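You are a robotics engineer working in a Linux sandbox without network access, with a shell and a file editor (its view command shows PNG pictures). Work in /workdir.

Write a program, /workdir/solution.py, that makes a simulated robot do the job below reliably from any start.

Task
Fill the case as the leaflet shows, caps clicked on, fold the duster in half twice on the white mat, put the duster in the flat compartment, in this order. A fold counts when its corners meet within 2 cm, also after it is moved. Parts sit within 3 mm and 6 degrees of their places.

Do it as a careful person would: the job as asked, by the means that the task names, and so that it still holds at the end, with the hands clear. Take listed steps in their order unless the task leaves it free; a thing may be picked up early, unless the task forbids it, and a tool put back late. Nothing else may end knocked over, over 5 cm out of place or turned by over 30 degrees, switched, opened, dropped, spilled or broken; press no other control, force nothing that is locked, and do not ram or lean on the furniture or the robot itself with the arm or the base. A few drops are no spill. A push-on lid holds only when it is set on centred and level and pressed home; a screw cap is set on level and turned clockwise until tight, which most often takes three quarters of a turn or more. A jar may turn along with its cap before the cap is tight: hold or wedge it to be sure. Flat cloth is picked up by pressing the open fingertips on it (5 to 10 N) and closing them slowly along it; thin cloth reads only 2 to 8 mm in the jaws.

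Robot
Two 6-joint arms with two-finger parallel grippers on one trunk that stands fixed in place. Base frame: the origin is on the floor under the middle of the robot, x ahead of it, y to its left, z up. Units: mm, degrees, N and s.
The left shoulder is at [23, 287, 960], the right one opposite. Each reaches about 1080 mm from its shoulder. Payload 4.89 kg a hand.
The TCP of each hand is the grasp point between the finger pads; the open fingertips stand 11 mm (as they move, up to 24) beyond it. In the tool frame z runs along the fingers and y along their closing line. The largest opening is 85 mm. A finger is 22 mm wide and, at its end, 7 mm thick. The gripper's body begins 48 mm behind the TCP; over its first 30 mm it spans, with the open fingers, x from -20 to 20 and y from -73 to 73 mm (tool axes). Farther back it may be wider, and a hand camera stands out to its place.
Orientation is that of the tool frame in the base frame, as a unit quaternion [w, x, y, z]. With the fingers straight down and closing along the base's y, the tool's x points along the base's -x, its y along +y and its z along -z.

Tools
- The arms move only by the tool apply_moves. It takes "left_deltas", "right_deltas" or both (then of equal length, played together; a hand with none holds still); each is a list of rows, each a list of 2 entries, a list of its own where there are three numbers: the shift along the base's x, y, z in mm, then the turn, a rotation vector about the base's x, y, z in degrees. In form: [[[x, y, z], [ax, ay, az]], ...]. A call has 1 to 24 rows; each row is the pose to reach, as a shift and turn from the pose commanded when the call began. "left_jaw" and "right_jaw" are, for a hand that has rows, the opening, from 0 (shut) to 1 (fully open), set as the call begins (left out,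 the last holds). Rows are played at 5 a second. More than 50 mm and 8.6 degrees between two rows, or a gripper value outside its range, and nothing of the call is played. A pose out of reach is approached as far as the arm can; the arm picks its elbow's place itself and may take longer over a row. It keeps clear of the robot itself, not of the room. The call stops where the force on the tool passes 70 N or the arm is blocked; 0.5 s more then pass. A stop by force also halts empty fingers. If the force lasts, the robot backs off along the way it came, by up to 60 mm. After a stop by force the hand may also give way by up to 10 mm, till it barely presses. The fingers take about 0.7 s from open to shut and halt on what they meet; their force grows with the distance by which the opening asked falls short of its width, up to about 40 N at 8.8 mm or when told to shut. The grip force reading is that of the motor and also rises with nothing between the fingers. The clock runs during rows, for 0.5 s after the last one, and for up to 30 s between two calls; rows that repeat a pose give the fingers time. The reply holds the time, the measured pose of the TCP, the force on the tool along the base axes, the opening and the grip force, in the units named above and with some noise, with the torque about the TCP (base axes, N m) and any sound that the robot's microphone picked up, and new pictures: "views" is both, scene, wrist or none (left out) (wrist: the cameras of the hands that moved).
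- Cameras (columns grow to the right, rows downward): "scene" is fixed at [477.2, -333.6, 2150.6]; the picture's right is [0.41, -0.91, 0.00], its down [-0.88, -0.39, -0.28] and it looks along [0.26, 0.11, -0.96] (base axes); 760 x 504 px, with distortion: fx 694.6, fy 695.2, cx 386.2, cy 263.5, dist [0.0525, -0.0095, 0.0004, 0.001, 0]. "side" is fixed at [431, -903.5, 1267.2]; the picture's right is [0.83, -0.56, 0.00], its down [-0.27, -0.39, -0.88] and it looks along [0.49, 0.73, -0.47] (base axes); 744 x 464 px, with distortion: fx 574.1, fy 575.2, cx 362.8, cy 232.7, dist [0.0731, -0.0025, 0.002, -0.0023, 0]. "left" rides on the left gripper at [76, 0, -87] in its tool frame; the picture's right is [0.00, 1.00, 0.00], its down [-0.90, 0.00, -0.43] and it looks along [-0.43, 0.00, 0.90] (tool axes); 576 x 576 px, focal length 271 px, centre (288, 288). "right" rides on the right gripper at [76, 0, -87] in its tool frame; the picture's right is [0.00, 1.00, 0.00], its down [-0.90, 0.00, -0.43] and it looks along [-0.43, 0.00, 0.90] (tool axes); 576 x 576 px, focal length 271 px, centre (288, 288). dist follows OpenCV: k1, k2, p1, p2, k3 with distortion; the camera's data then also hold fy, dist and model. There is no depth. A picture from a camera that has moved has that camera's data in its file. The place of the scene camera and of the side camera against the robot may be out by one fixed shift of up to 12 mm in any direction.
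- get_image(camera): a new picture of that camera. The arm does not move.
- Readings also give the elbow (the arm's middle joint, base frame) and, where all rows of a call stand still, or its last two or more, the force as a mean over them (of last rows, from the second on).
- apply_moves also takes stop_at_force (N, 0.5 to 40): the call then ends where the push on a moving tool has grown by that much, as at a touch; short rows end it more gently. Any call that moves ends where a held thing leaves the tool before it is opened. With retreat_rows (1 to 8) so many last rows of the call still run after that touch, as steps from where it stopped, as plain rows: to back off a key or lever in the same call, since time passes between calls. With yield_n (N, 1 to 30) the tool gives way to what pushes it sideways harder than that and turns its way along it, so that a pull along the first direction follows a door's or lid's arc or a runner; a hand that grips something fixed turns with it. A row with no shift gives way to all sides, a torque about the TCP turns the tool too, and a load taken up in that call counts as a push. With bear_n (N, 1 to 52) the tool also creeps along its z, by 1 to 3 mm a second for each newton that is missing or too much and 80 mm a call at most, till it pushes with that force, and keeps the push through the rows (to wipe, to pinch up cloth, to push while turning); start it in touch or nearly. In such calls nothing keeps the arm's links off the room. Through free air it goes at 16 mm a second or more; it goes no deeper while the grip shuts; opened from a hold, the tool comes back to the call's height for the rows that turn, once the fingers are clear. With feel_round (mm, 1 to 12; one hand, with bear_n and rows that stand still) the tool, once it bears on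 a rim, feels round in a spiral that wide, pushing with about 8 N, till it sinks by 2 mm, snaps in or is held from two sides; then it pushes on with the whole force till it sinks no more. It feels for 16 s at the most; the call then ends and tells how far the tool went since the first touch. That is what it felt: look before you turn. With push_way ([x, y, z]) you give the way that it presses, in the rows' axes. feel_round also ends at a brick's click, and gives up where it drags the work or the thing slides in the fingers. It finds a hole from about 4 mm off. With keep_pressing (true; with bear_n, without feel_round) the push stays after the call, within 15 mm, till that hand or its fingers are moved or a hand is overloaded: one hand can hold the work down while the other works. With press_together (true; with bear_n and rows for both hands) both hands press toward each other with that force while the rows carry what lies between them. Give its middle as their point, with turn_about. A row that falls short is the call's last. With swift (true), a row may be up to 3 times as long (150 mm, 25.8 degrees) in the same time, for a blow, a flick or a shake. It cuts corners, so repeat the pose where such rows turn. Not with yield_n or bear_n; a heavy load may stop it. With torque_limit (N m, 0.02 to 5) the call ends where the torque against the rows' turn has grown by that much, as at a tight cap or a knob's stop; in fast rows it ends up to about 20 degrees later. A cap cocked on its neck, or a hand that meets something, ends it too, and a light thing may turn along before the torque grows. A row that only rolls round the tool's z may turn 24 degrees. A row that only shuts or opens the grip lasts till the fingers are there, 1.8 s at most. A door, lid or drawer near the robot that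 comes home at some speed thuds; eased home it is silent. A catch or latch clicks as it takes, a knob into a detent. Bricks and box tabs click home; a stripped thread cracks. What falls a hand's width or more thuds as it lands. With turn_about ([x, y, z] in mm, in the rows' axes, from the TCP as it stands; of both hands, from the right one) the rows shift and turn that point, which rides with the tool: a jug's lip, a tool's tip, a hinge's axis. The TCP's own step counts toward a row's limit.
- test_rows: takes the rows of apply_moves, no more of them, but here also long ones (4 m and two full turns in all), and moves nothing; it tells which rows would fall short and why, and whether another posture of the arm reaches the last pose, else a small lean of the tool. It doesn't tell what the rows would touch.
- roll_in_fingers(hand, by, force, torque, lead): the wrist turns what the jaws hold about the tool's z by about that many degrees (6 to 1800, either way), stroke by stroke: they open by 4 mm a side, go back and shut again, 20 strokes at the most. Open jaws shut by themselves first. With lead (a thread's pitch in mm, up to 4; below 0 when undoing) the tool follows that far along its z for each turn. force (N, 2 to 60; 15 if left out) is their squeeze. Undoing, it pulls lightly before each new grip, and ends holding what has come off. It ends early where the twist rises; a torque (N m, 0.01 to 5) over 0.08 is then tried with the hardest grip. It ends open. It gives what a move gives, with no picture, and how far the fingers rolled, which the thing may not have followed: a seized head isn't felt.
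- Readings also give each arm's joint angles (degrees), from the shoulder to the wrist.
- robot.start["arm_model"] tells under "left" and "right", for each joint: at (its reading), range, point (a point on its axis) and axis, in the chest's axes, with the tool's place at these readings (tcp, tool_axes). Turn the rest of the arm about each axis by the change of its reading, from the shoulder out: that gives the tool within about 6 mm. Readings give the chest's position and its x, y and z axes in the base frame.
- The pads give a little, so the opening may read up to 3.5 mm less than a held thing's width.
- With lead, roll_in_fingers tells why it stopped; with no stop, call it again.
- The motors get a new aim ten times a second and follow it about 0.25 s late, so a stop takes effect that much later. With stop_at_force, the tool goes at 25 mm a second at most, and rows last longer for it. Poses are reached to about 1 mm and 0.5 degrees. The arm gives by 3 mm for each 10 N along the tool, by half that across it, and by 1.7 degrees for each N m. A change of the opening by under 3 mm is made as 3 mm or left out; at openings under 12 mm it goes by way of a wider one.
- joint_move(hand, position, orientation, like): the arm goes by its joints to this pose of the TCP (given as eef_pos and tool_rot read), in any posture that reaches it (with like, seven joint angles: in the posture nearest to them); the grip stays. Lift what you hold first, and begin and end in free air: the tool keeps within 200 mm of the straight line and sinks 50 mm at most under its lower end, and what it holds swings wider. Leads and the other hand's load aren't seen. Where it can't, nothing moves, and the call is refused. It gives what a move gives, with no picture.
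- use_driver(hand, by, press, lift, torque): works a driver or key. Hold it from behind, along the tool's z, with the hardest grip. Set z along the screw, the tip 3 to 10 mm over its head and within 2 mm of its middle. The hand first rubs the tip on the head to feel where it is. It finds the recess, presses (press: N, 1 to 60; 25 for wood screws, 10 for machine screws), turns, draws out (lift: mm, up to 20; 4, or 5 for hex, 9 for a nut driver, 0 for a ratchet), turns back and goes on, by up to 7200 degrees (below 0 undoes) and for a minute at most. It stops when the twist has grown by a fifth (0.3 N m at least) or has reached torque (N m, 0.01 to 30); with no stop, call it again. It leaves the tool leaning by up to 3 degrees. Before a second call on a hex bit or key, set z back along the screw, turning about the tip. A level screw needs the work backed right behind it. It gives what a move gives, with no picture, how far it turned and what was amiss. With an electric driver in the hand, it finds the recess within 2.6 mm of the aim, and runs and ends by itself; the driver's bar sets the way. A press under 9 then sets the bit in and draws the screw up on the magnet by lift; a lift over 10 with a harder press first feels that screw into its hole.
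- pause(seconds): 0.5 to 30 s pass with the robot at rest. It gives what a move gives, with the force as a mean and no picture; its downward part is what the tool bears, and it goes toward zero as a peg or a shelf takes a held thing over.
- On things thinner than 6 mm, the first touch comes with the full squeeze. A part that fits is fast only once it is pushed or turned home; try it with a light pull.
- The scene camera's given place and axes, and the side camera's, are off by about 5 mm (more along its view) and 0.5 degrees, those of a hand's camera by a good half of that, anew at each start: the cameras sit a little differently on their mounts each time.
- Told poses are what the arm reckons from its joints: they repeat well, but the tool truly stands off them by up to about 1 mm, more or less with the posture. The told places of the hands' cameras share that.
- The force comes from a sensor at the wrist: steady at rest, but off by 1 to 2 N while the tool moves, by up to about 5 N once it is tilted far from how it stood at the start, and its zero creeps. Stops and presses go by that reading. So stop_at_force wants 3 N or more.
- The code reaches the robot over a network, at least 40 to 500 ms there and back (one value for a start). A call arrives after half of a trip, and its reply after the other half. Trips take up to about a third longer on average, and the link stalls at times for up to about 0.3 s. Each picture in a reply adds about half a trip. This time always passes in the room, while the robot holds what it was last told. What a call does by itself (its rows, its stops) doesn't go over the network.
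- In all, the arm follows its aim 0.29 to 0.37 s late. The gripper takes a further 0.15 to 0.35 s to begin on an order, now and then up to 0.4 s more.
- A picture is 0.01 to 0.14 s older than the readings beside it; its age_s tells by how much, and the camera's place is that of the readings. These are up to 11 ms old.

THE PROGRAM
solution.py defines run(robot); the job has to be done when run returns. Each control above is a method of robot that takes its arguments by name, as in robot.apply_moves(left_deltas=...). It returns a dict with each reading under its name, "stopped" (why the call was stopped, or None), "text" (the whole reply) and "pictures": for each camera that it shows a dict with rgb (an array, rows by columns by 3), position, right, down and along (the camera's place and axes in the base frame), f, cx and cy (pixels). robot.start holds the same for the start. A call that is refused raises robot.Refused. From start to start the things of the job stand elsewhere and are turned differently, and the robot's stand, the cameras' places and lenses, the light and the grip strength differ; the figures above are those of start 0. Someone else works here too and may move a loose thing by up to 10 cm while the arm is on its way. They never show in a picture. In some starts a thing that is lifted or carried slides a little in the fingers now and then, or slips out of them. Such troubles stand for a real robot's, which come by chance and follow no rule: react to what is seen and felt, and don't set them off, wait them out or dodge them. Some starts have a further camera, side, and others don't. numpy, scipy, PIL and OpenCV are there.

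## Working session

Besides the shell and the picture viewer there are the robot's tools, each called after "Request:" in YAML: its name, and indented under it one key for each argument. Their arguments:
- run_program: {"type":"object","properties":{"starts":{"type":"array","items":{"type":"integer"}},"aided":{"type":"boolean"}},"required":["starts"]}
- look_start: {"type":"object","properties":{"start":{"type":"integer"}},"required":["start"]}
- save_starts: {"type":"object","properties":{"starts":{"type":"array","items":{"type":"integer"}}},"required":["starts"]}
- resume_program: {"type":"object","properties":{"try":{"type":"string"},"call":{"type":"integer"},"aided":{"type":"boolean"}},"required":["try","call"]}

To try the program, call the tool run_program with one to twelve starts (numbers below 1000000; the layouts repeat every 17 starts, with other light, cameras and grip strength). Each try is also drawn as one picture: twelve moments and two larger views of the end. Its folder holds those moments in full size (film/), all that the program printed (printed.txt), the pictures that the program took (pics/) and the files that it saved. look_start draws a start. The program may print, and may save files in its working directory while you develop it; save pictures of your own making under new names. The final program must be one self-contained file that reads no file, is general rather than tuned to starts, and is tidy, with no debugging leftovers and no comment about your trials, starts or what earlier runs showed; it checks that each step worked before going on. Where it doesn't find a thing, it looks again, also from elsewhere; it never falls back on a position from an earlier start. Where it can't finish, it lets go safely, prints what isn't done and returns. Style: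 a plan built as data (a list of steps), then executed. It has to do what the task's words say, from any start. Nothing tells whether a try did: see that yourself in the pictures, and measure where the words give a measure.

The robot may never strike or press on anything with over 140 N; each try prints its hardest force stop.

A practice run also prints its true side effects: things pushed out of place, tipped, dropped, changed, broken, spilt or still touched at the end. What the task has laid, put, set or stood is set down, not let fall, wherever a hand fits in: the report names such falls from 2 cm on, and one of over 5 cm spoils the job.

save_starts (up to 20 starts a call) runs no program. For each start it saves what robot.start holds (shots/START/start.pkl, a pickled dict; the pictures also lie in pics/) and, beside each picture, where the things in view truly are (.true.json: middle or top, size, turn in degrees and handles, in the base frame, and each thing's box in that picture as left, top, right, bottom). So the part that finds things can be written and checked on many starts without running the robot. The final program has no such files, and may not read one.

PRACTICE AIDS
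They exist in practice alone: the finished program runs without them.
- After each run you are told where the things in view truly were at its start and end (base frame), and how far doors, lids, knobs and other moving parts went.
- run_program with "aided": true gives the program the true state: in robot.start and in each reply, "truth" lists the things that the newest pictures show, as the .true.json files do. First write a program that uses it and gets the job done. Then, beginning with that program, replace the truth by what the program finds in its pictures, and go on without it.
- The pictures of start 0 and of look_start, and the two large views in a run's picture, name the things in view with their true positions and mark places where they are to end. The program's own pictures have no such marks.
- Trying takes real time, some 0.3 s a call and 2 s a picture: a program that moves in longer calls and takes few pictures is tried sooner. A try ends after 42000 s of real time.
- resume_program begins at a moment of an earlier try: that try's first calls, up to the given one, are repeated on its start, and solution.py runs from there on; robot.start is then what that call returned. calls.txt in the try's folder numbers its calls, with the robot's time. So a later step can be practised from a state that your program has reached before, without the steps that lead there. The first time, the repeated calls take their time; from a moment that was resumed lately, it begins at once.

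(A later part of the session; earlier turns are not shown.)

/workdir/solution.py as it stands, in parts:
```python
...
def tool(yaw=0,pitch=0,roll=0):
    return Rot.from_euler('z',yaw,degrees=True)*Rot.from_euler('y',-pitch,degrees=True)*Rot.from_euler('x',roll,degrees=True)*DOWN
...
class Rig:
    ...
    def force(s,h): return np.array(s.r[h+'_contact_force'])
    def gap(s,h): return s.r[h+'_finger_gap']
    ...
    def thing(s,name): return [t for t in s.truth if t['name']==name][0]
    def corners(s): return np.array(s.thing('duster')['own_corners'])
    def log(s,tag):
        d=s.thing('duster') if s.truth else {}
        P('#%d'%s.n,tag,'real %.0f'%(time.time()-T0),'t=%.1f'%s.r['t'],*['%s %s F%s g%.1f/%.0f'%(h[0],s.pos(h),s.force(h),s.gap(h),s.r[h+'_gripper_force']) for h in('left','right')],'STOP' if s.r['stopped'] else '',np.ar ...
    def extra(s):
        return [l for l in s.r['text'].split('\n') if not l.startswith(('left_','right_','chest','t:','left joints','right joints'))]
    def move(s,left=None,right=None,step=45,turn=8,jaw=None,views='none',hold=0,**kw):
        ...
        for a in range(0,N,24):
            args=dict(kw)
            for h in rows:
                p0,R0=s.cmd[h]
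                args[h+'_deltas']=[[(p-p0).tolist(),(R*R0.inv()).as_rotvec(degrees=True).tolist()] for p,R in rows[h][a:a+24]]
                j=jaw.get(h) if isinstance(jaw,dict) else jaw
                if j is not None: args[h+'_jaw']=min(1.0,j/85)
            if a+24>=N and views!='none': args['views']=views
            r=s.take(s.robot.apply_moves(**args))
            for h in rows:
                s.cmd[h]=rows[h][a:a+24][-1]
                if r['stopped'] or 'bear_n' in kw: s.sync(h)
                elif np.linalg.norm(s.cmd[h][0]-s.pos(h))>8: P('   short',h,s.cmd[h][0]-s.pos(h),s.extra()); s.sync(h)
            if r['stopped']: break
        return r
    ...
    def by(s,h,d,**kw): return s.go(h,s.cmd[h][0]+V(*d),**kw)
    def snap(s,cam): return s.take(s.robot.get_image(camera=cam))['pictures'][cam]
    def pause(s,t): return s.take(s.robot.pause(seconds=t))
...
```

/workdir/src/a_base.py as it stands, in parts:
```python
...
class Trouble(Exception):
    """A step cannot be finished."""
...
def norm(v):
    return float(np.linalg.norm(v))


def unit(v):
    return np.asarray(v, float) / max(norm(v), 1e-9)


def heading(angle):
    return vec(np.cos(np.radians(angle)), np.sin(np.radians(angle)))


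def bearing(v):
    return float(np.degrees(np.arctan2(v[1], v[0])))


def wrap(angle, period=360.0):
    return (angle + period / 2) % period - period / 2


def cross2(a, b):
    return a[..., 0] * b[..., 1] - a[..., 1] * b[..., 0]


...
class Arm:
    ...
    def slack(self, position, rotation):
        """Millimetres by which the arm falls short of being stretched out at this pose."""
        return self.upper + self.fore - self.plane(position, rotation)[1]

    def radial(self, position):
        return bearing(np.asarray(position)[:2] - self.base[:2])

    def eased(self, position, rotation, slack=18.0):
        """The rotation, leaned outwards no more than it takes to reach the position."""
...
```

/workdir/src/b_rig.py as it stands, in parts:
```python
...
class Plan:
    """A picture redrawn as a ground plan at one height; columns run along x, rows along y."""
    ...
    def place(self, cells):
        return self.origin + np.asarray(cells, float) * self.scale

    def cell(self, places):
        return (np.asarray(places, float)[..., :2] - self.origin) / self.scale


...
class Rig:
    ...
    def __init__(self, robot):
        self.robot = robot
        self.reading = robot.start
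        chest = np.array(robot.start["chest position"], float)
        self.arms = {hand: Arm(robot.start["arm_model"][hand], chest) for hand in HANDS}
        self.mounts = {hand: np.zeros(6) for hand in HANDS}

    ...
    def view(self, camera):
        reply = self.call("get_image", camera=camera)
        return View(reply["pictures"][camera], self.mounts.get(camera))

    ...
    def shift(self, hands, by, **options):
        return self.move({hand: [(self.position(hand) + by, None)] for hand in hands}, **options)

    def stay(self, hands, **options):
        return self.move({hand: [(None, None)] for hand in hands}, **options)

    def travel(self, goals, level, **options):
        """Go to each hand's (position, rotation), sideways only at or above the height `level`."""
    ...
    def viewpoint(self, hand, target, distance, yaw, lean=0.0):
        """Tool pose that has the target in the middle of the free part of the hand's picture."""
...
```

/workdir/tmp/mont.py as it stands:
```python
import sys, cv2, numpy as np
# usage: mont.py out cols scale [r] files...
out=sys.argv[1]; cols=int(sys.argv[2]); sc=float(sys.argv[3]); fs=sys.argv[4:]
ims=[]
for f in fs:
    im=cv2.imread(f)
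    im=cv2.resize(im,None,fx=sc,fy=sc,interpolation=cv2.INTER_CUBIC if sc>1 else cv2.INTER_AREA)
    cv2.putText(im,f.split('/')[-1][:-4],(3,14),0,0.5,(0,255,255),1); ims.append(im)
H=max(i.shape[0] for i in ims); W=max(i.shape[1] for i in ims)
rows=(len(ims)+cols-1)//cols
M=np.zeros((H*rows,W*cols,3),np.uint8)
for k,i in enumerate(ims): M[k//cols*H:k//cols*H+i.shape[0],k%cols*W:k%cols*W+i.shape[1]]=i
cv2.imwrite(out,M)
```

```bash
cd /workdir; cat > src/e_cloth.py <<'E'


# ---------------------------------------------------------------- the duster's outline

SIDE = 270.0  # side of the duster
MAT = 336.0


def purple_mask(plan):
    rgb = cv2.GaussianBlur(plan.rgb, (0, 0), 0.8)
    grey = rgb.min(-1)
    white = np.median(rgb[plan.seen & (grey >= np.percentile(grey[plan.seen], 93))], axis=0)
    r, g, b = np.moveaxis(rgb * (200 / np.maximum(white, 1)), -1, 0)
    mask = (((r + b) / 2 - g) > 0.16 * (g + 25)) & (r > 0.97 * g) & (b > 1.08 * g) & (r < 1.25 * b)
    mask = cv2.morphologyEx((mask & plan.seen).astype(np.uint8), cv2.MORPH_CLOSE, np.ones((3, 3)))
    return mask


class Outline:
    """The duster's silhouette on the table, counter-clockwise in steps of 1 mm."""

    def __init__(self, plan):
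        self.plan = plan
        contours, _ = cv2.findContours(purple_mask(plan), cv2.RETR_EXTERNAL, cv2.CHAIN_APPROX_NONE)
        largest = max(contours, key=cv2.contourArea, default=None)
        if largest is None or cv2.contourArea(largest) * plan.scale ** 2 < 2500:
            raise Trouble("the duster is not in view")
        hidden = cv2.dilate((~plan.seen).astype(np.uint8), np.ones((5, 5)))
        self.whole = not hidden[largest[:, 0, 1], largest[:, 0, 0]].any()
        points = plan.place(largest[:, 0])
        if cross2(points, np.roll(points, -1, 0)).sum() < 0:
            points = points[::-1]
        points = np.mean([np.roll(points, k, 0) for k in (-2, -1, 0, 1, 2)], axis=0)
        loop = np.vstack([points, points[:1]])
        run = np.concatenate([[0], np.cumsum(np.linalg.norm(np.diff(loop, axis=0), axis=1))])
        marks = np.arange(0, run[-1], 1.0)
        self.points = np.column_stack([np.interp(marks, run, loop[:, k]) for k in (0, 1)])
        moments = cv2.moments(self.points.astype(np.float32))
        self.cover = moments["m00"] / SIDE ** 2
        self.middle = vec(moments["m10"], moments["m01"]) / moments["m00"]
        ahead, behind = (np.roll(self.points, k, 0) - self.points for k in (-28, 28))
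        self.angles = np.degrees(np.arctan2(cross2(ahead, behind), (ahead * behind).sum(1))) % 360
        lowest = np.min([np.roll(self.angles, k) for k in range(-20, 21)], axis=0)
        self.tips = [int(i) for i in np.flatnonzero((self.angles == lowest) & (self.angles < 152))]

    def point(self, index):
        return self.points[index % len(self.points)]

    def stretch(self, first, last):
        """The points from one index counter-clockwise to another."""
        return self.point(np.arange(first, first + (last - first) % len(self.points) + 1))

    def inward(self, index):
        ahead = unit(self.point(index + 28) - self.point(index))
        return heading(bearing(ahead) + self.angles[index % len(self.points)] / 2)

    def bulge(self, first, last):
        """How far the outline between two indices strays from the straight line."""
        points = self.stretch(first, last)
        return float(np.abs(cross2(unit(points[-1] - points[0]), points - points[0])).max())

    def ends(self):
        """The two tips that lie farthest apart."""
        hull = cv2.convexHull(self.points.astype(np.float32), returnPoints=False)[:, 0]
        spans = np.linalg.norm(self.points[hull][:, None] - self.points[hull][None], axis=2)
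        return [int(hull[i]) for i in np.unravel_index(spans.argmax(), spans.shape)]

    def free_edge(self):
        """The two tips most likely to be the ends of one of the duster's own edges, or None."""
        best = (np.inf, None)
        for first, last in itertools.permutations(self.tips, 2):
            length = norm(self.point(first) - self.point(last)) / SIDE
            angles = self.angles[[first, last]]
            if 0.91 < length < 1.04 and self.bulge(first, last) < 22 and angles.max() < 112:
                doubt = (np.abs(angles - 92).sum() + self.bulge(first, last)
                         + 300 * abs(length - 0.985))
                best = min(best, (doubt, (first, last)))
        return best[1] if best[0] < 75 else None

    def box(self):
        """Corners (counter-clockwise) of the rectangle round the outline, and the share it fills."""
        rectangle = cv2.minAreaRect(self.points.astype(np.float32))
        corners = cv2.boxPoints(rectangle).astype(float)
        return corners, self.cover * SIDE ** 2 / (rectangle[1][0] * rectangle[1][1])

    def is_flat(self):
        corners, fill = self.box()
        gaps = [np.linalg.norm(self.points - corner, axis=1).min() for corner in corners]
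        return self.cover > 0.92 and fill > 0.93 and max(gaps) < 14


# ---------------------------------------------------------------- handling the duster

class Duster:
    """Spreads, folds and moves the duster on the mat."""

    def __init__(self, rig, mat):
        self.rig = rig
        self.mat = mat
        self.floor = mat[2]
        self.clear = self.floor + 150

    def look(self, hand=LEFT, target=None, distance=390):
        rig = self.rig
        target = self.mat if target is None else at(target, self.floor)
        yaw = 0.0 if hand == LEFT else rig.arms[hand].radial(target)
        rig.travel({hand: rig.viewpoint(hand, target, distance, yaw)}, self.clear)
        return Outline(Plan(rig.view(hand), self.mat, 340, self.floor + 2))

    def park(self):
        """Take the right hand out of the way, above the table beside the case."""
        spot = at(self.mat[:2] + (-130, -420), self.floor + 230)
        if norm(self.rig.position(RIGHT) - spot) > 20:
            self.rig.travel({RIGHT: (spot, tool(0))}, self.clear + 30)

    def grip_pose(self, hand, spot, closing):
        """Pose with the shut fingertips on the mat at the spot, closing along a direction."""
        arm = self.rig.arms[hand]
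        options = []
        for side, swing, lean in itertools.product((90, -90), (0, 15, -15, 30, -30, 45, -45),
                                                   (0, 8, -8, 16, -16, 24, -24, 32, -32)):
            yaw = bearing(closing) + side + swing
            rotation = tool(yaw, lean)
            tips = at(spot, self.floor + 11 * abs(np.sin(np.radians(lean))))
            position = tips - rotation.apply(UP) * TIP
            camera = position + rotation.apply(CAMERA)
            twist = abs(arm.twist(position, rotation))
            if arm.slack(position, rotation) < 12 or twist > 150 or camera[2] < self.floor + 60:
                continue
            over_case = camera[1] < self.mat[1] - 170 and camera[2] < self.floor + 150
            by_leaflet = camera[0] > self.mat[0] + 165
            cost = abs(swing) + 1.5 * abs(lean) + twist / 30 + 200 * (over_case + by_leaflet)
            options.append((cost, len(options), position, rotation))
        if not options:
            raise Trouble("the duster lies out of reach")
        return min(options)[2:]

    def pinch(self, grips, opening=44, force=12):
        """Pinch the cloth at each hand's (spot, closing direction); returns whether all hold it."""
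        rig = self.rig
        poses = {hand: self.grip_pose(hand, *grip) for hand, grip in grips.items()}
        rig.travel({hand: (p + UP * 45, r) for hand, (p, r) in poses.items()}, self.clear, jaw=opening)
        rig.move({hand: [(p + UP * 1.5, r)] for hand, (p, r) in poses.items()}, step=22)
        rig.stay(grips, bear_n=force, dwell=2)
        rig.stay(grips, bear_n=force, dwell=1, jaw=0)
        rig.shift(grips, UP * 14, step=8)
        return all(rig.gap(hand) > 0.45 for hand in grips)

    def let_go(self, hands, away=None):
        rig = self.rig
        rig.stay(hands, jaw=30, dwell=1)
        rig.shift(hands, UP * 60 + (0 if away is None else at(away, 0)), step=30)

    def carry(self, paths, **options):
        """Move the fingertips along (point, rotation) paths; returns whether the cloth stayed in."""
        rig = self.rig
        poses = {}
        for hand, path in paths.items():
            poses[hand] = []
            for point, rotation in path:
                rotation = rig.arms[hand].eased(point - rotation.apply(UP) * TIP, rotation, 25)
                poses[hand].append((point - rotation.apply(UP) * TIP, rotation))
        stopped = rig.move(poses, **options)
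        return not stopped and all(rig.gap(hand) > 0.45 for hand in paths)

    def tips(self, hand):
        return self.rig.position(hand) + self.rig.rotation(hand).apply(UP) * TIP

    def yaw(self, hand):
        return bearing(self.rig.rotation(hand).apply(vec(0, 1, 0))) - 90

    def trail(self, outline, tip):
        """Hang the duster from one tip and lay it out along the mat; the left hand keeps hold."""
        inward = outline.inward(tip)
        if not self.pinch({LEFT: (outline.point(tip) + inward * 24, inward)}):
            return False
        x, y = self.mat[:2] + (-55, -165)
        here, held = self.tips(LEFT), tool(0)
        return self.carry({LEFT: [(at(here, self.floor + 150), tool(self.yaw(LEFT))),
                                  (vec(x, y + 30, self.floor + 400), held)]}, dwell=2) and \
            self.carry({LEFT: [(vec(x, y, self.floor + 375), held),
                               (vec(x, y + 375, self.floor + 18), held)]}, step=36)

    def drape(self, span, drop):
        """Lift the duster in both hands, `span` apart, and lay it down away from the robot."""
        now = {hand: self.tips(hand) for hand in HANDS}
        swing = wrap(90 - bearing(now[LEFT] - now[RIGHT]))
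        middle = (now[LEFT] + now[RIGHT]) / 2
        held = {hand: self.yaw(hand) for hand in HANDS}
        goal = self.mat[:2] + (-15, -15)
        start, end = goal - (drop - 110, 0), goal + (112, 0)
        start[0] = max(start[0], self.mat[0] - 175)
        top = self.floor + drop + 25

        def row(centre, z, fraction, width):
            across = heading(90 - swing * (1 - fraction)) * width / 2
            return {hand: (at(centre[:2] + across * sign, z),
                           tool(self.rig.arms[hand].radial(centre) + np.clip(
                               wrap(held[hand] + swing * fraction - self.rig.arms[hand].radial(centre)), -150, 150)))
                    for hand, sign in zip(HANDS, (1, -1))}

        def follow(rows, **options):
            return self.carry({hand: [r[hand] for r in rows] for hand in HANDS}, **options)

        first = norm(now[LEFT] - now[RIGHT])
        rows = [row(middle, self.floor + 130, 0, first)]
        rows += [row(middle[:2] + (start - middle[:2]) * f, self.floor + 130 + (top - self.floor - 130) * f,
                     f, first + (span - first) * f) for f in (0.34, 0.67, 1)]
        return follow(rows, dwell=3) and follow([row(start + (15, 0), top - 25, 1, span),
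                                                 row(end, self.floor + 14, 1, span)], step=34)

    def sort_hands(self, first, second):
        """Share two (spot, closing) grips between the hands so that the arms do not cross."""
        leftward = heading(self.rig.arms[RIGHT].radial(self.mat) / 2 + 50)
        if (first[0] - second[0]) @ leftward < 0:
            first, second = second, first
        return {LEFT: first, RIGHT: second}

    def edge_grips(self, a, b, margin=17, depth=30):
        """Grips inside both ends of the edge from a to b, which has the cloth on its left."""
        along = unit(b - a)
        inward = heading(bearing(along) + 90)
        return self.sort_hands((a + along * margin + inward * depth, inward),
                               (b - along * margin + inward * depth, inward))

    def open_by_edge(self, outline, edge):
        a, b = (outline.point(i) for i in edge)
        sharpest = outline.angles[list(edge)].min()
        grips = self.edge_grips(a, b, 17 + 30 / np.tan(np.radians(np.clip(sharpest, 55, 90))))
        span = norm(grips[LEFT][0] - grips[RIGHT][0])
        if self.pinch(grips):
            self.drape(span, SIDE - 20)
        self.let_go(HANDS)

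    def open_kite(self):
        """With a corner in the left hand, take an edge in the right and lay two corners free."""
        corner = self.tips(LEFT)[:2]
        outline = self.look(RIGHT, corner - (0, 230), 330)
        tail = int(np.linalg.norm(outline.points - corner, axis=1).argmax())
        if norm(outline.point(tail) - corner) < 1.18 * SIDE:
            return False
        reach = {way: next((n for n in range(30, 130) if outline.bulge(*(tail, tail + way * n)[::way]) > 5), 130)
                 for way in (1, -1)}
        way = max(reach, key=reach.get)
        index = tail + way * int(np.clip(reach[way] - 25, 70, 100))
        inward = heading(bearing(outline.point(index + 15) - outline.point(index - 15)) + 90)
        spot = outline.point(index) + inward * 26
        if self.pinch({RIGHT: (spot, inward)}):
            self.drape(norm(spot - corner) + 5, 240)
        self.let_go(HANDS)
        return True

    def spread(self):
        """Work the crumpled duster flat: by a tip, then by a corner and an edge, then by two corners."""
        for _ in range(ROUNDS):
            self.park()
            outline = self.look()
            if outline.is_flat():
                return outline
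            edge = outline.free_edge() if outline.cover > 0.4 else None
            if edge:
                self.open_by_edge(outline, edge)
                continue
            tip = min(outline.ends(), key=lambda i: outline.point(i)[1])
            near = [i for i in outline.tips if norm(outline.point(i) - outline.point(tip)) < 35]
            tip = min(near, key=lambda i: outline.angles[i], default=tip)
            if not (self.trail(outline, tip) and self.open_kite()):
                self.let_go([LEFT])
        raise Trouble("the duster could not be spread out")
ROUNDS = 6
E
cat > exp/dev.py <<'E'


# ================================================================ dev hooks (not part of the final program)
import time, pickle, os, traceback, sys
T0=time.time(); DEV={'n':0,'truth':None,'img':0}
def P(*a):
    with open('log.txt','a') as f: print(*a,file=f)
def thing(name):
    r=[t for t in (DEV['truth'] or []) if t['name']==name]
    return r[0] if r else None
def true_corners():
    d=thing('duster'); return None if d is None else np.array(d['own_corners'])
_init=Rig.__init__
def _rinit(s,robot):
    if 'arm_model' not in robot.start:
        st=pickle.load(open('/workdir/shots/1/start.pkl','rb')); robot.start['arm_model']=st['arm_model']
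    DEV['truth']=robot.start.get('truth'); _init(s,robot)
Rig.__init__=_rinit
_call=Rig.call
def _c(s,control,**a):
    r=_call(s,control,**a); DEV['n']+=1
    if r.get('truth'): DEV['truth']=r['truth']
    fr=[f.name for f in traceback.extract_stack()[:-1] if f.name not in('move','go','shift','stay','travel','view','run','<module>','follow','_c','wrapped')][-2:]
    hs=[h for h in HANDS if h+'_deltas' in a or a.get('hand')==h]
    ex=[l for l in r['text'].split('\n') if not l.startswith(('left_','right_','chest','t:','left joints','right joints')) and l.strip() and control!='get_image']
    d=thing('duster') if DEV.get('cloth') else None
    P('#%d t=%.0f r=%.0f'%(DEV['n'],s.reading['t'],time.time()-T0),'/'.join(fr),control if control!='apply_moves' else '',*['%s%s F%s g%.1f/%.0f'%(h[0],s.position(h),s.force(h).round(0).astype(int),s.gap(h),s.reading[h+'_gripper_force']) for h in hs],
      '' if d is None else '%s %.2f'%(str(np.array(d['own_corners']).astype(int).tolist()).replace(' ',''),d['lies_open']),' | '.join(ex)[:260])
    return r
Rig.call=_c
if 'Outline' in globals():
    _oi=Outline.__init__
    def _o(s,plan,*a,**k):
        name='o%03d'%DEV['n']; C=true_corners()
        im=np.clip(plan.rgb[:,:,::-1]*(215/np.percentile(plan.rgb,97)),0,255).astype(np.uint8).copy()
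        pickle.dump(dict(rgb=plan.rgb.astype(np.uint8),seen=plan.seen,origin=plan.origin,scale=plan.scale,true=C),open(name+'.pkl','wb'))
        try: _oi(s,plan,*a,**k)
        except Trouble: cv2.imwrite(name+'.png',im); raise
        cv2.polylines(im,[plan.cell(s.points).round().astype(np.int32)],True,(0,255,0),1)
        if C is not None:
            for i,c in enumerate(C): cv2.circle(im,tuple(plan.cell(c).round().astype(int).tolist()),4,(0,0,255),-1 if c[2]<747 else 1)
        im=np.ascontiguousarray(im.transpose(1,0,2)[::-1,::-1]); H,W=im.shape[:2]
        for i in s.tips:
            x,y=plan.cell(s.point(i)); cv2.putText(im,'%d'%s.angles[i],(int(W-y),int(H-x)),0,0.6,(255,120,0),2)
        cv2.putText(im,'cover %.2f %s'%(s.cover,'' if s.whole else 'cut'),(90,70),0,0.9,(0,255,255),2)
        cv2.imwrite(name+'.png',im[40:-40,40:-40]); P('OUTLINE',name,'cover %.3f'%s.cover,'whole',s.whole,'tips',[(s.point(i).round().astype(int).tolist(),int(s.angles[i])) for i in s.tips])
    Outline.__init__=_o
E
cat > exp/x_spread.py <<'E'
def run(robot):
    rig=Rig(robot); DEV['cloth']=1
    d=Duster(rig,np.array(thing('white mat')['top']))
    try: d.spread(); print('FLAT')
    except Trouble as e: print(e)
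E
cat > build.sh <<'E'
#!/bin/bash
# ./build.sh            -> clean program ; ./build.sh exp/x.py -> with dev hooks (+ experiment overriding run)
cd /workdir
if [ -z "$1" ]; then cat src/*.py > solution.py; else cat src/*.py exp/dev.py "$@" > solution.py; fi
python3 -c "exec(compile(open('solution.py').read(),'solution.py','exec'))" && wc -l solution.py; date
E
chmod +x build.sh; ./build.sh exp/x_spread.py
cat > tmp/fake.py <<'E'
# kinematic stand-in for the robot: checks row limits and catches crashes before a real try
import pickle, json, sys, os, numpy as np
from scipy.spatial.transform import Rotation as Ro
class Fake:
    class Refused(Exception): pass
    def __init__(s,i):
        s.start=pickle.load(open(f'/workdir/shots/{i}/start.pkl','rb')); s.r=dict(s.start)
        s.start['truth']=json.load(open(f'/workdir/shots/{i}/pics/000_scene.true.json'))['things']
    def apply_moves(s,**a):
        r=dict(s.r); r['text']=''; r['stopped']=None
        for h in('left','right'):
            if h+'_deltas' not in a: continue
            D=np.array(a[h+'_deltas']); assert len(D)<=24
            Z=np.concatenate([np.zeros((1,2,3)),D]); k=3 if a.get('swift') else 1
            assert np.linalg.norm(np.diff(Z[:,0],axis=0),axis=1).max()<=50*k
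            R=Ro.from_rotvec(Z[:,1],degrees=True); assert np.degrees((R[1:]*R[:-1].inv()).magnitude()).max()<=8.6*k
            r[h+'_eef_pos']=(np.array(r[h+'_eef_pos'])+D[-1,0]).round(1); q=r[h+'_tool_rot']; q=(R[-1]*Ro.from_quat([*q[1:],q[0]])).as_quat(); r[h+'_tool_rot']=[q[3],*q[:3]]
            if h+'_jaw' in a: r[h+'_finger_gap']=max(1.6,85*a[h+'_jaw'])
            r['t']+=len(D)/5/(1+('left_deltas' in a and 'right_deltas' in a))
        r['t']+=.8; s.r=r; return r
    def get_image(s,camera):
        r=dict(s.r); r['pictures']={camera:s.start['pictures']['scene']}; return r
    def pause(s,seconds): return s.r
if __name__=='__main__':
    os.makedirs('/tmp/fk',exist_ok=True); os.chdir('/tmp/fk'); os.system('rm -f /tmp/fk/*')
    G={}; exec(compile(open('/workdir/solution.py').read(),'solution.py','exec'),G)
    for i in sys.argv[1:]: G['run'](Fake(int(i)))
E
python3 tmp/fake.py 7; head -22 /tmp/fk/log.txt | cut -c1-120
```

```text
622 solution.py
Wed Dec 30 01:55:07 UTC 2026
the duster could not be spread out
#1 t=2 r=0 spread/park  r[ 560. -120.  972.] F[0 0 0] g85.2/0 [[596,371,743],[623,298,742],[664,176,743],[575,270,742]] 
#2 t=4 r=0 spread/look  l[ 725.2  300.  1042.9] F[0 0 0] g85.2/0 [[596,371,743],[623,298,742],[664,176,743],[575,270,742
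#3 t=4 r=0 spread/look get_image [[596,371,743],[623,298,742],[664,176,743],[575,270,742]] 0.20 
OUTLINE o003 cover 0.189 whole False tips [([671, 180], 83), ([663, 313], 147), ([668, 382], 101), ([624, 392], 112), ([
#4 t=6 r=0 trail/pinch  l[624.4 189.6 811. ] F[0 0 0] g44.0/0 [[596,371,743],[623,298,742],[664,176,743],[575,270,742]] 
#5 t=7 r=0 trail/pinch  l[624.4 189.6 767.5] F[0 0 0] g44.0/0 [[596,371,743],[623,298,742],[664,176,743],[575,270,742]] 
#6 t=8 r=0 trail/pinch  l[624.4 189.6 767.5] F[0 0 0] g44.0/0 [[596,371,743],[623,298,742],[664,176,743],[575,270,742]] 
#7 t=10 r=0 trail/pinch  l[624.4 189.6 767.5] F[0 0 0] g1.6/0 [[596,371,743],[623,298,742],[664,176,743],[575,270,742]] 
#8 t=11 r=0 trail/pinch  l[624.4 189.6 781.5] F[0 0 0] g1.6/0 [[596,371,743],[623,298,742],[664,176,743],[575,270,742]] 
#9 t=14 r=0 trail/carry  l[ 635.  165. 1166.] F[0 0 0] g1.6/0 [[596,371,743],[623,298,742],[664,176,743],[575,270,742]] 
#10 t=18 r=0 trail/carry  l[635. 510. 784.] F[0 0 0] g1.6/0 [[596,371,743],[623,298,742],[664,176,743],[575,270,742]] 0.
#11 t=21 r=0 open_kite/look  r[628.9 272.6 986.6] F[0 0 0] g85.2/0 [[596,371,743],[623,298,742],[664,176,743],[575,270,7
#12 t=21 r=0 open_kite/look get_image [[596,371,743],[623,298,742],[664,176,743],[575,270,742]] 0.20 
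OUTLINE o012 cover 0.189 whole False tips [([671, 180], 83), ([663, 313], 147), ([668, 382], 101), ([624, 392], 112), ([
#13 t=25 r=0 open_kite/pinch  r[642.7 184.8 811. ] F[0 0 0] g44.0/0 [[596,371,743],[623,298,742],[664,176,743],[575,270,
#14 t=26 r=0 open_kite/pinch  r[642.7 184.8 767.5] F[0 0 0] g44.0/0 [[596,371,743],[623,298,742],[664,176,743],[575,270,
#15 t=28 r=0 open_kite/pinch  r[642.7 184.8 767.5] F[0 0 0] g44.0/0 [[596,371,743],[623,298,742],[664,176,743],[575,270,
#16 t=29 r=0 open_kite/pinch  r[642.7 184.8 767.5] F[0 0 0] g1.6/0 [[596,371,743],[623,298,742],[664,176,743],[575,270,7
#17 t=30 r=0 open_kite/pinch  r[642.7 184.8 781.5] F[0 0 0] g1.6/0 [[596,371,743],[623,298,742],[664,176,743],[575,270,7
#18 t=33 r=0 drape/carry  l[ 545.   450.1 1031. ] F[0 0 0] g1.6/0 r[ 545.   119.9 1031. ] F[0 0 0] g1.6/0 [[596,371,743]
#19 t=36 r=0 drape/carry  l[787.  450.1 780. ] F[0 0 0] g1.6/0 r[786.3 119.4 780. ] F[0 0 0] g1.6/0 [[596,371,743],[623,
#20 t=38 r=0 open_kite/let_go  l[787.  450.1 780. ] F[0 0 0] g30.0/0 r[786.3 119.4 780. ] F[0 0 0] g30.0/0 [[596,371,743
```

Request:
run_program:
  starts: [2,7,14]
  aided: true

```text
start 2: the program ran to its end; ended at 208 s after 91 calls; force stops 0; side effects: none; picture: runs/007_start2/film.png
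truly, at the start (base frame, mm): eyepiece case middle [764.0, -46.0, 752.0], turned -93.0 degrees; red eyepiece middle [867.0, -246.0, 771.0], turned 109.0 degrees; yellow eyepiece middle [614.0, -194.0, 771.0], turned 170.0 degrees; blue eyepiece middle [718.0, -220.0, 771.0], turned -8.0 degrees; brass extender tube middle [647.0, -425.0, 779.0], turned 129.0 degrees; lens fluid bottle middle [716.0, -460.0, 780.0], turned -49.0 degrees; orange dust blower middle [795.0, -255.0, 791.0], turned 131.0 degrees; white eye cap middle [867.0, -346.0, 747.0], turned 74.0 degrees; white eye cap middle [803.0, -464.0, 747.0], turned -20.0 degrees; white eye cap middle [957.0, -351.0, 747.0], turned -157.0 degrees; green tube cap middle [676.0, -324.0, 747.0], turned 45.0 degrees; teal bottle cap middle [584.0, -329.0, 747.0], turned 177.0 degrees; duster middle [703.0, 275.0, 757.0], its own corners [[680.0, 369.0, 743.0], [696.0, 294.0, 742.0], [772.0, 164.0, 743.0], [765.0, 194.0, 743.0]], 22% lying open; white mat top [740.0, 250.0, 742.0], turned -90.0 degrees; flat compartment top [698.0, -43.0, 745.0], turned -93.0 degrees
truly, at the end (base frame, mm): eyepiece case middle [764.0, -46.0, 752.0], turned -93.0 degrees; red eyepiece middle [867.0, -246.0, 771.0], turned 109.0 degrees; yellow eyepiece middle [614.0, -194.0, 771.0], turned 170.0 degrees; blue eyepiece middle [718.0, -220.0, 771.0], turned -8.0 degrees; brass extender tube middle [647.0, -425.0, 779.0], turned 129.0 degrees; lens fluid bottle middle [716.0, -460.0, 780.0], turned -49.0 degrees; orange dust blower middle [795.0, -255.0, 791.0], turned 131.0 degrees; white eye cap middle [867.0, -346.0, 747.0], turned 74.0 degrees; white eye cap middle [803.0, -464.0, 747.0], turned -20.0 degrees; white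 eye cap middle [957.0, -351.0, 747.0], turned -157.0 degrees; green tube cap middle [676.0, -324.0, 747.0], turned 45.0 degrees; teal bottle cap middle [584.0, -329.0, 747.0], turned 177.0 degrees; duster middle [697.0, 334.0, 755.0], its own corners [[668.0, 242.0, 754.0], [679.0, 459.0, 766.0], [712.0, 267.0, 775.0], [717.0, 269.0, 755.0]], 34% lying open; white mat top [740.0, 250.0, 742.0], turned -90.0 degrees; flat compartment top [698.0, -43.0, 745.0], turned -93.0 degrees
the duster could not be spread out

start 7: the program ran to its end; ended at 211 s after 91 calls; force stops 0; side effects: none; picture: runs/007_start7/film.png
truly, at the start (base frame, mm): eyepiece case middle [709.0, -2.0, 752.0], turned -93.0 degrees; red eyepiece middle [578.0, -431.0, 771.0], turned -46.0 degrees; yellow eyepiece middle [900.0, -232.0, 771.0], turned -87.0 degrees; blue eyepiece middle [811.0, -212.0, 771.0], turned 148.0 degrees; brass extender tube middle [688.0, -175.0, 779.0], turned 11.0 degrees; lens fluid bottle middle [812.0, -154.0, 780.0], turned -113.0 degrees; orange dust blower middle [907.0, -316.0, 791.0], turned 166.0 degrees; white eye cap middle [583.0, -185.0, 747.0], turned 90.0 degrees; white eye cap middle [777.0, -416.0, 747.0], turned -135.0 degrees; white eye cap middle [788.0, -336.0, 747.0], turned -101.0 degrees; green tube cap middle [595.0, -265.0, 747.0], turned 113.0 degrees; teal bottle cap middle [718.0, -356.0, 747.0], turned -63.0 degrees; duster middle [613.0, 290.0, 762.0], its own corners [[596.0, 371.0, 743.0], [623.0, 298.0, 742.0], [664.0, 176.0, 743.0], [575.0, 270.0, 742.0]], 20% lying open; white mat top [690.0, 300.0, 742.0], turned -90.0 degrees; flat compartment top [643.0, 2.0, 745.0], turned -93.0 degrees
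truly, at the end (base frame, mm): eyepiece case middle [709.0, -2.0, 752.0], turned -93.0 degrees; red eyepiece middle [578.0, -431.0, 771.0], turned -46.0 degrees; yellow eyepiece middle [900.0, -232.0, 771.0], turned -87.0 degrees; blue eyepiece middle [811.0, -212.0, 771.0], turned 148.0 degrees; brass extender tube middle [688.0, -175.0, 779.0], turned 11.0 degrees; lens fluid bottle middle [812.0, -154.0, 780.0], turned -113.0 degrees; orange dust blower middle [907.0, -316.0, 791.0], turned 166.0 degrees; white eye cap middle [583.0, -185.0, 747.0], turned 90.0 degrees; white eye cap middle [777.0, -416.0, 747.0], turned -135.0 degrees; white eye cap middle [788.0, -336.0, 747.0], turned -101.0 degrees; green tube cap middle [595.0, -265.0, 747.0], turned 113.0 degrees; teal bottle cap middle [718.0, -356.0, 747.0], turned -63.0 degrees; duster middle [769.0, 270.0, 748.0], its own corners [[775.0, 398.0, 762.0], [677.0, 291.0, 759.0], [774.0, 101.0, 750.0], [703.0, 213.0, 755.0]], 36% lying open; white mat top [690.0, 300.0, 742.0], turned -90.0 degrees; flat compartment top [643.0, 2.0, 745.0], turned -93.0 degrees; eyepiece leaflet middle [1057.0, 16.0, 873.0], turned -91.0 degrees
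the duster could not be spread out

start 14: the program ran to its end; ended at 188 s after 85 calls; force stops 0; side effects: none; picture: runs/007_start14/film.png
truly, at the start (base frame, mm): eyepiece case middle [770.0, 2.0, 752.0], turned -93.0 degrees; red eyepiece middle [702.0, -339.0, 771.0], turned -43.0 degrees; yellow eyepiece middle [911.0, -274.0, 771.0], turned -66.0 degrees; blue eyepiece middle [729.0, -210.0, 771.0], turned -66.0 degrees; brass extender tube middle [780.0, -281.0, 779.0], turned 109.0 degrees; lens fluid bottle middle [990.0, -78.0, 780.0], turned -49.0 degrees; orange dust blower middle [802.0, -199.0, 791.0], turned -25.0 degrees; white eye cap middle [983.0, -252.0, 747.0], turned 128.0 degrees; white eye cap middle [987.0, -165.0, 747.0], turned 166.0 degrees; white eye cap middle [631.0, -324.0, 747.0], turned -80.0 degrees; green tube cap middle [883.0, -197.0, 747.0], turned -11.0 degrees; teal bottle cap middle [777.0, -427.0, 747.0], turned 159.0 degrees; duster middle [806.0, 282.0, 758.0], its own corners [[766.0, 352.0, 743.0], [803.0, 287.0, 743.0], [890.0, 177.0, 743.0], [769.0, 248.0, 743.0]], 21% lying open; white mat top [790.0, 300.0, 742.0], turned -90.0 degrees; flat compartment top [704.0, 6.0, 745.0], turned -93.0 degrees
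truly, at the end (base frame, mm): eyepiece case middle [770.0, 2.0, 752.0], turned -93.0 degrees; red eyepiece middle [702.0, -339.0, 771.0], turned -43.0 degrees; yellow eyepiece middle [911.0, -274.0, 771.0], turned -66.0 degrees; blue eyepiece middle [729.0, -210.0, 771.0], turned -66.0 degrees; brass extender tube middle [780.0, -281.0, 779.0], turned 109.0 degrees; lens fluid bottle middle [990.0, -78.0, 780.0], turned -49.0 degrees; orange dust blower middle [802.0, -199.0, 791.0], turned -25.0 degrees; white eye cap middle [983.0, -252.0, 747.0], turned 128.0 degrees; white eye cap middle [987.0, -165.0, 747.0], turned 166.0 degrees; white eye cap middle [631.0, -324.0, 747.0], turned -80.0 degrees; green tube cap middle [883.0, -197.0, 747.0], turned -11.0 degrees; teal bottle cap middle [777.0, -427.0, 747.0], turned 159.0 degrees; duster middle [649.0, 169.0, 759.0], its own corners [[735.0, 146.0, 743.0], [592.0, 164.0, 741.0], [569.0, 234.0, 734.0], [627.0, 222.0, 743.0]], 24% lying open; white mat top [790.0, 300.0, 742.0], turned -90.0 degrees; flat compartment top [704.0, 6.0, 745.0], turned -93.0 degrees
the duster could not be spread out
```

```bash
cd /workdir/runs; for d in 007*; do echo $d; tail -1 $d/log.txt | cut -c1-60; grep -c . $d/log.txt; done; python3 ../tmp/mont.py ../tmp/a.png 8 0.36 007*/o*.png
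```

```text
007_start14
#85 t=188 r=1129 open_by_edge/let_go  l[ 642.4  397.  1091.7
95
007_start2
#91 t=208 r=1283 spread/let_go  l[685.4 459.8 844. ] F[0 0 1
103
007_start7
#91 t=211 r=1317 open_kite/let_go  l[787.  417.7 840.4] F[ 0
103
```

View /workdir/tmp/a.png

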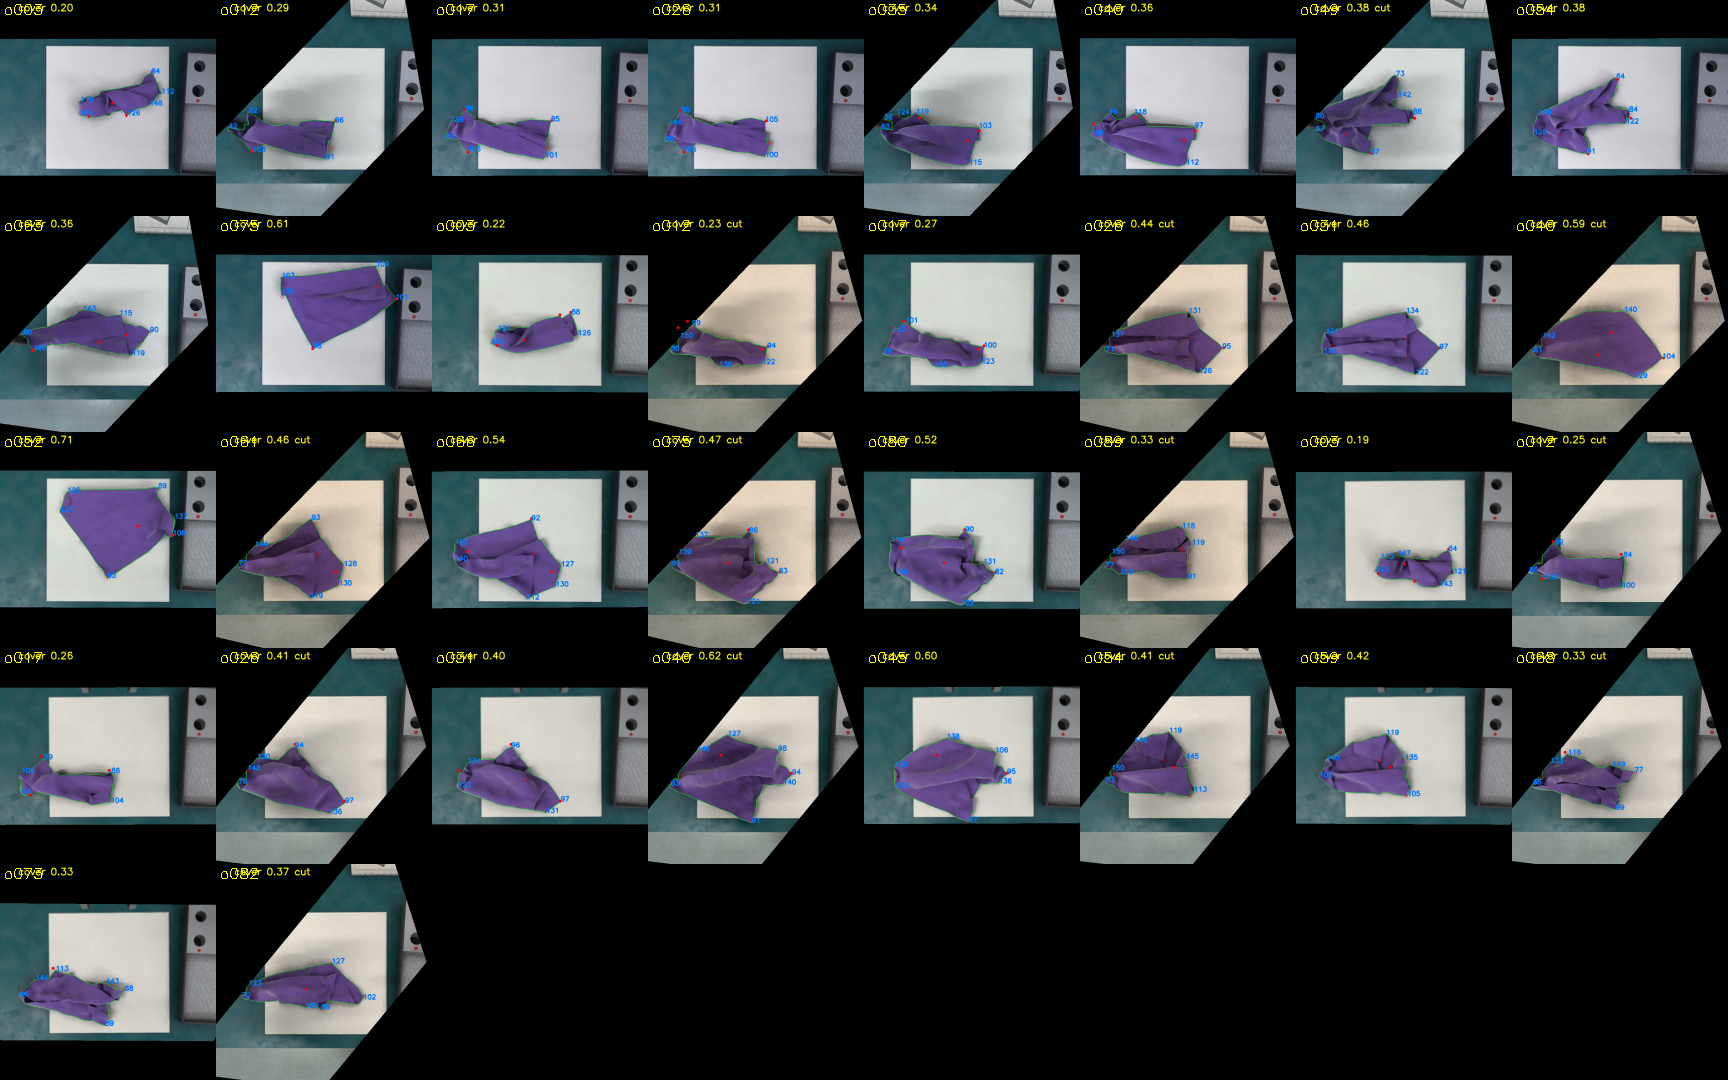

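```bash
cd /workdir/runs; sed -n '/^#6[0-9] /,$p' 007_start14/log.txt | grep -v "^#6[0-2]" | sed 's/ r=[0-9]*//; s/open_//' | cut -c1-330 | awk 'NR%1==0' | grep -v "get_image" | tail -22; grep -h "pinch" 007*/log.txt | awk 'NR%5==0' | grep -o "g[0-9.]*/[0-9]*" | tr '\n' ' '; python3 ../tmp/mont.py ../tmp/a.png 3 0.7 007_start14/o063.png 007_start14/o075.png 007_start2/o026.png 007_start2/o040.png 007_start2/o052.png  007_start7/o040.png
```

```text
#64 t=139 kite/pinch  r[720.5 249.6 813.7] F[ 0 -1  0] g44.5/0 [[716,507,741],[759,248,744],[770,180,748],[739,324,743]] 0.33 
#65 t=140 kite/pinch  r[720.2 249.4 769.7] F[ 0 -1  0] g44.5/0 [[716,507,741],[759,248,744],[770,180,748],[739,324,743]] 0.33 
#66 t=143 kite/pinch  r[723.4 249.  767.2] F[-4  0 11] g44.8/2 [[716,507,741],[760,248,744],[770,180,748],[739,324,743]] 0.33 
#67 t=146 kite/pinch  r[724.5 248.8 769.8] F[-1 -1 13] g2.8/37 [[716,509,741],[744,247,747],[750,197,755],[739,324,743]] 0.29 
#68 t=147 kite/pinch  r[723.9 247.7 775.2] F[1 0 0] g2.0/37 [[716,510,741],[742,246,751],[752,200,757],[739,323,743]] 0.29 
#69 t=150 drape/carry  l[ 645.1  419.6 1031. ] F[ 1 -2  0] g1.5/36 r[ 645.   150.3 1030.9] F[0 2 0] g2.0/37 [[627,420,984],[650,154,1003],[643,107,965],[640,327,828]] 0.22 
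#70 t=153 drape/carry  l[887.2 419.5 780.2] F[-1 -2  1] g1.5/37 r[876.7 143.5 776.7] F[1 1 1] g2.0/36 [[867,427,743],[891,155,753],[869,106,751],[721,331,743]] 0.56 
#71 t=154 kite/let_go  l[887.2 419.5 779.9] F[0 0 1] g30.5/0 r[877.1 144.  776.4] F[ 1 -1  0] g30.0/0 [[864,416,749],[894,151,749],[859,99,741],[721,331,743]] 0.58 
#72 t=156 kite/let_go  l[887.  419.5 839.8] F[0 1 1] g30.5/0 r[877.1 144.1 836.3] F[ 1 -1 -1] g30.0/0 [[864,416,749],[894,151,749],[859,99,741],[721,331,743]] 0.58 
#73 t=158 spread/park  r[ 659.8 -120.2  972.6] F[0 0 0] g30.0/0 [[864,416,749],[894,151,749],[859,99,741],[721,331,743]] 0.58 
#74 t=160 spread/look  l[ 825.   300.1 1043.2] F[0 1 0] g30.5/0 [[864,416,749],[894,151,749],[859,99,741],[721,331,743]] 0.58 
OUTLINE o075 cover 0.614 whole True tips [([859, 101], 101), ([950, 155], 109), ([919, 417], 103), ([875, 418], 136), ([724, 331], 98)]
#76 t=165 by_edge/pinch  l[758.  331.6 811. ] F[0 0 1] g44.5/0 r[874.  121.6 813.4] F[1 0 0] g44.0/0 [[864,416,749],[894,151,749],[859,99,741],[721,331,743]] 0.58 
#77 t=166 by_edge/pinch  l[758.4 331.3 767.5] F[0 1 1] g44.5/0 r[874.  121.2 769.6] F[0 0 0] g44.0/0 [[864,416,749],[894,151,749],[859,99,741],[721,331,743]] 0.58 
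#78 t=168 by_edge/pinch  l[758.6 331.2 765.2] F[2 1 9] g42.8/0 r[874.6 123.3 766.3] F[-4 -8 12] g45.2/3 [[863,415,749],[894,151,749],[859,99,741],[724,333,743]] 0.58 
#79 t=174 by_edge/pinch  l[756.9 329.4 767.3] F[-5 -5 14] g2.0/10 r[872.8 125.5 768.1] F[-5 -2 12] g1.5/37 [[851,410,749],[897,151,752],[863,104,753],[735,340,743]] 0.51 
#80 t=175 by_edge/pinch  l[758.1 331.  775.5] F[0 1 0] g2.0/10 r[874.5 125.8 774.2] F[ 1  0 -1] g1.5/37 [[851,410,749],[899,151,755],[862,106,760],[739,343,743]] 0.50 
#81 t=179 drape/carry  l[ 665.2  382.9 1004. ] F[ 0 -9  0] g2.0/10 r[ 694.4  160.  1006.3] F[0 9 0] g2.0/37 [[681,356,751],[746,151,868],[712,138,996],[651,395,975]] 0.13 
#82 t=183 drape/carry  l[ 647.7  391.3 1025.4] F[  0 -12  -1] g2.0/9 r[ 660.2  167.1 1027.2] F[ 0 11  0] g1.5/37 [[658,323,778],[662,224,909],[671,190,1015],[638,372,1002]] 0.11 
#83 t=185 drape/carry  l[ 642.4  397.2 1031.8] F[1 0 0] g0.0/0 r[ 649.4  165.5 1033. ] F[0 0 0] g1.5/36 [[751,120,757],[677,168,879],[627,188,1017],[608,247,780]] 0.22 stopped in row 6 (left hand): the held thing left the tool; the commanded pose is now the measured one
#84 t=187 by_edge/let_go  l[ 642.1  397.2 1032.2] F[1 0 0] g30.0/0 r[ 649.4  165.4 1033. ] F[0 0 0] g29.5/0 [[735,146,743],[592,164,741],[569,234,734],[627,222,743]] 0.24 
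#85 t=188 by_edge/let_go  l[ 642.4  397.  1091.7] F[-1  1  0] g30.0/0 r[ 649.4  165.7 1092.8] F[0 0 0] g29.5/0 [[735,146,743],[592,164,741],[569,234,734],[627,222,743]] 0.24 
g3.2/7 g0.0/30 g2.8/37 g2.0/36 g1.5/37 g2.0/37 g2.0/10 g1.5/37 g2.4/40 g1.9/11 g1.9/41 g1.9/14 g1.9/41 g1.9/8 g2.4/17 g2.4/10 g2.4/9 g1.9/12 g1.7/38 g3.1/6 g1.9/7 g1.9/34 
```

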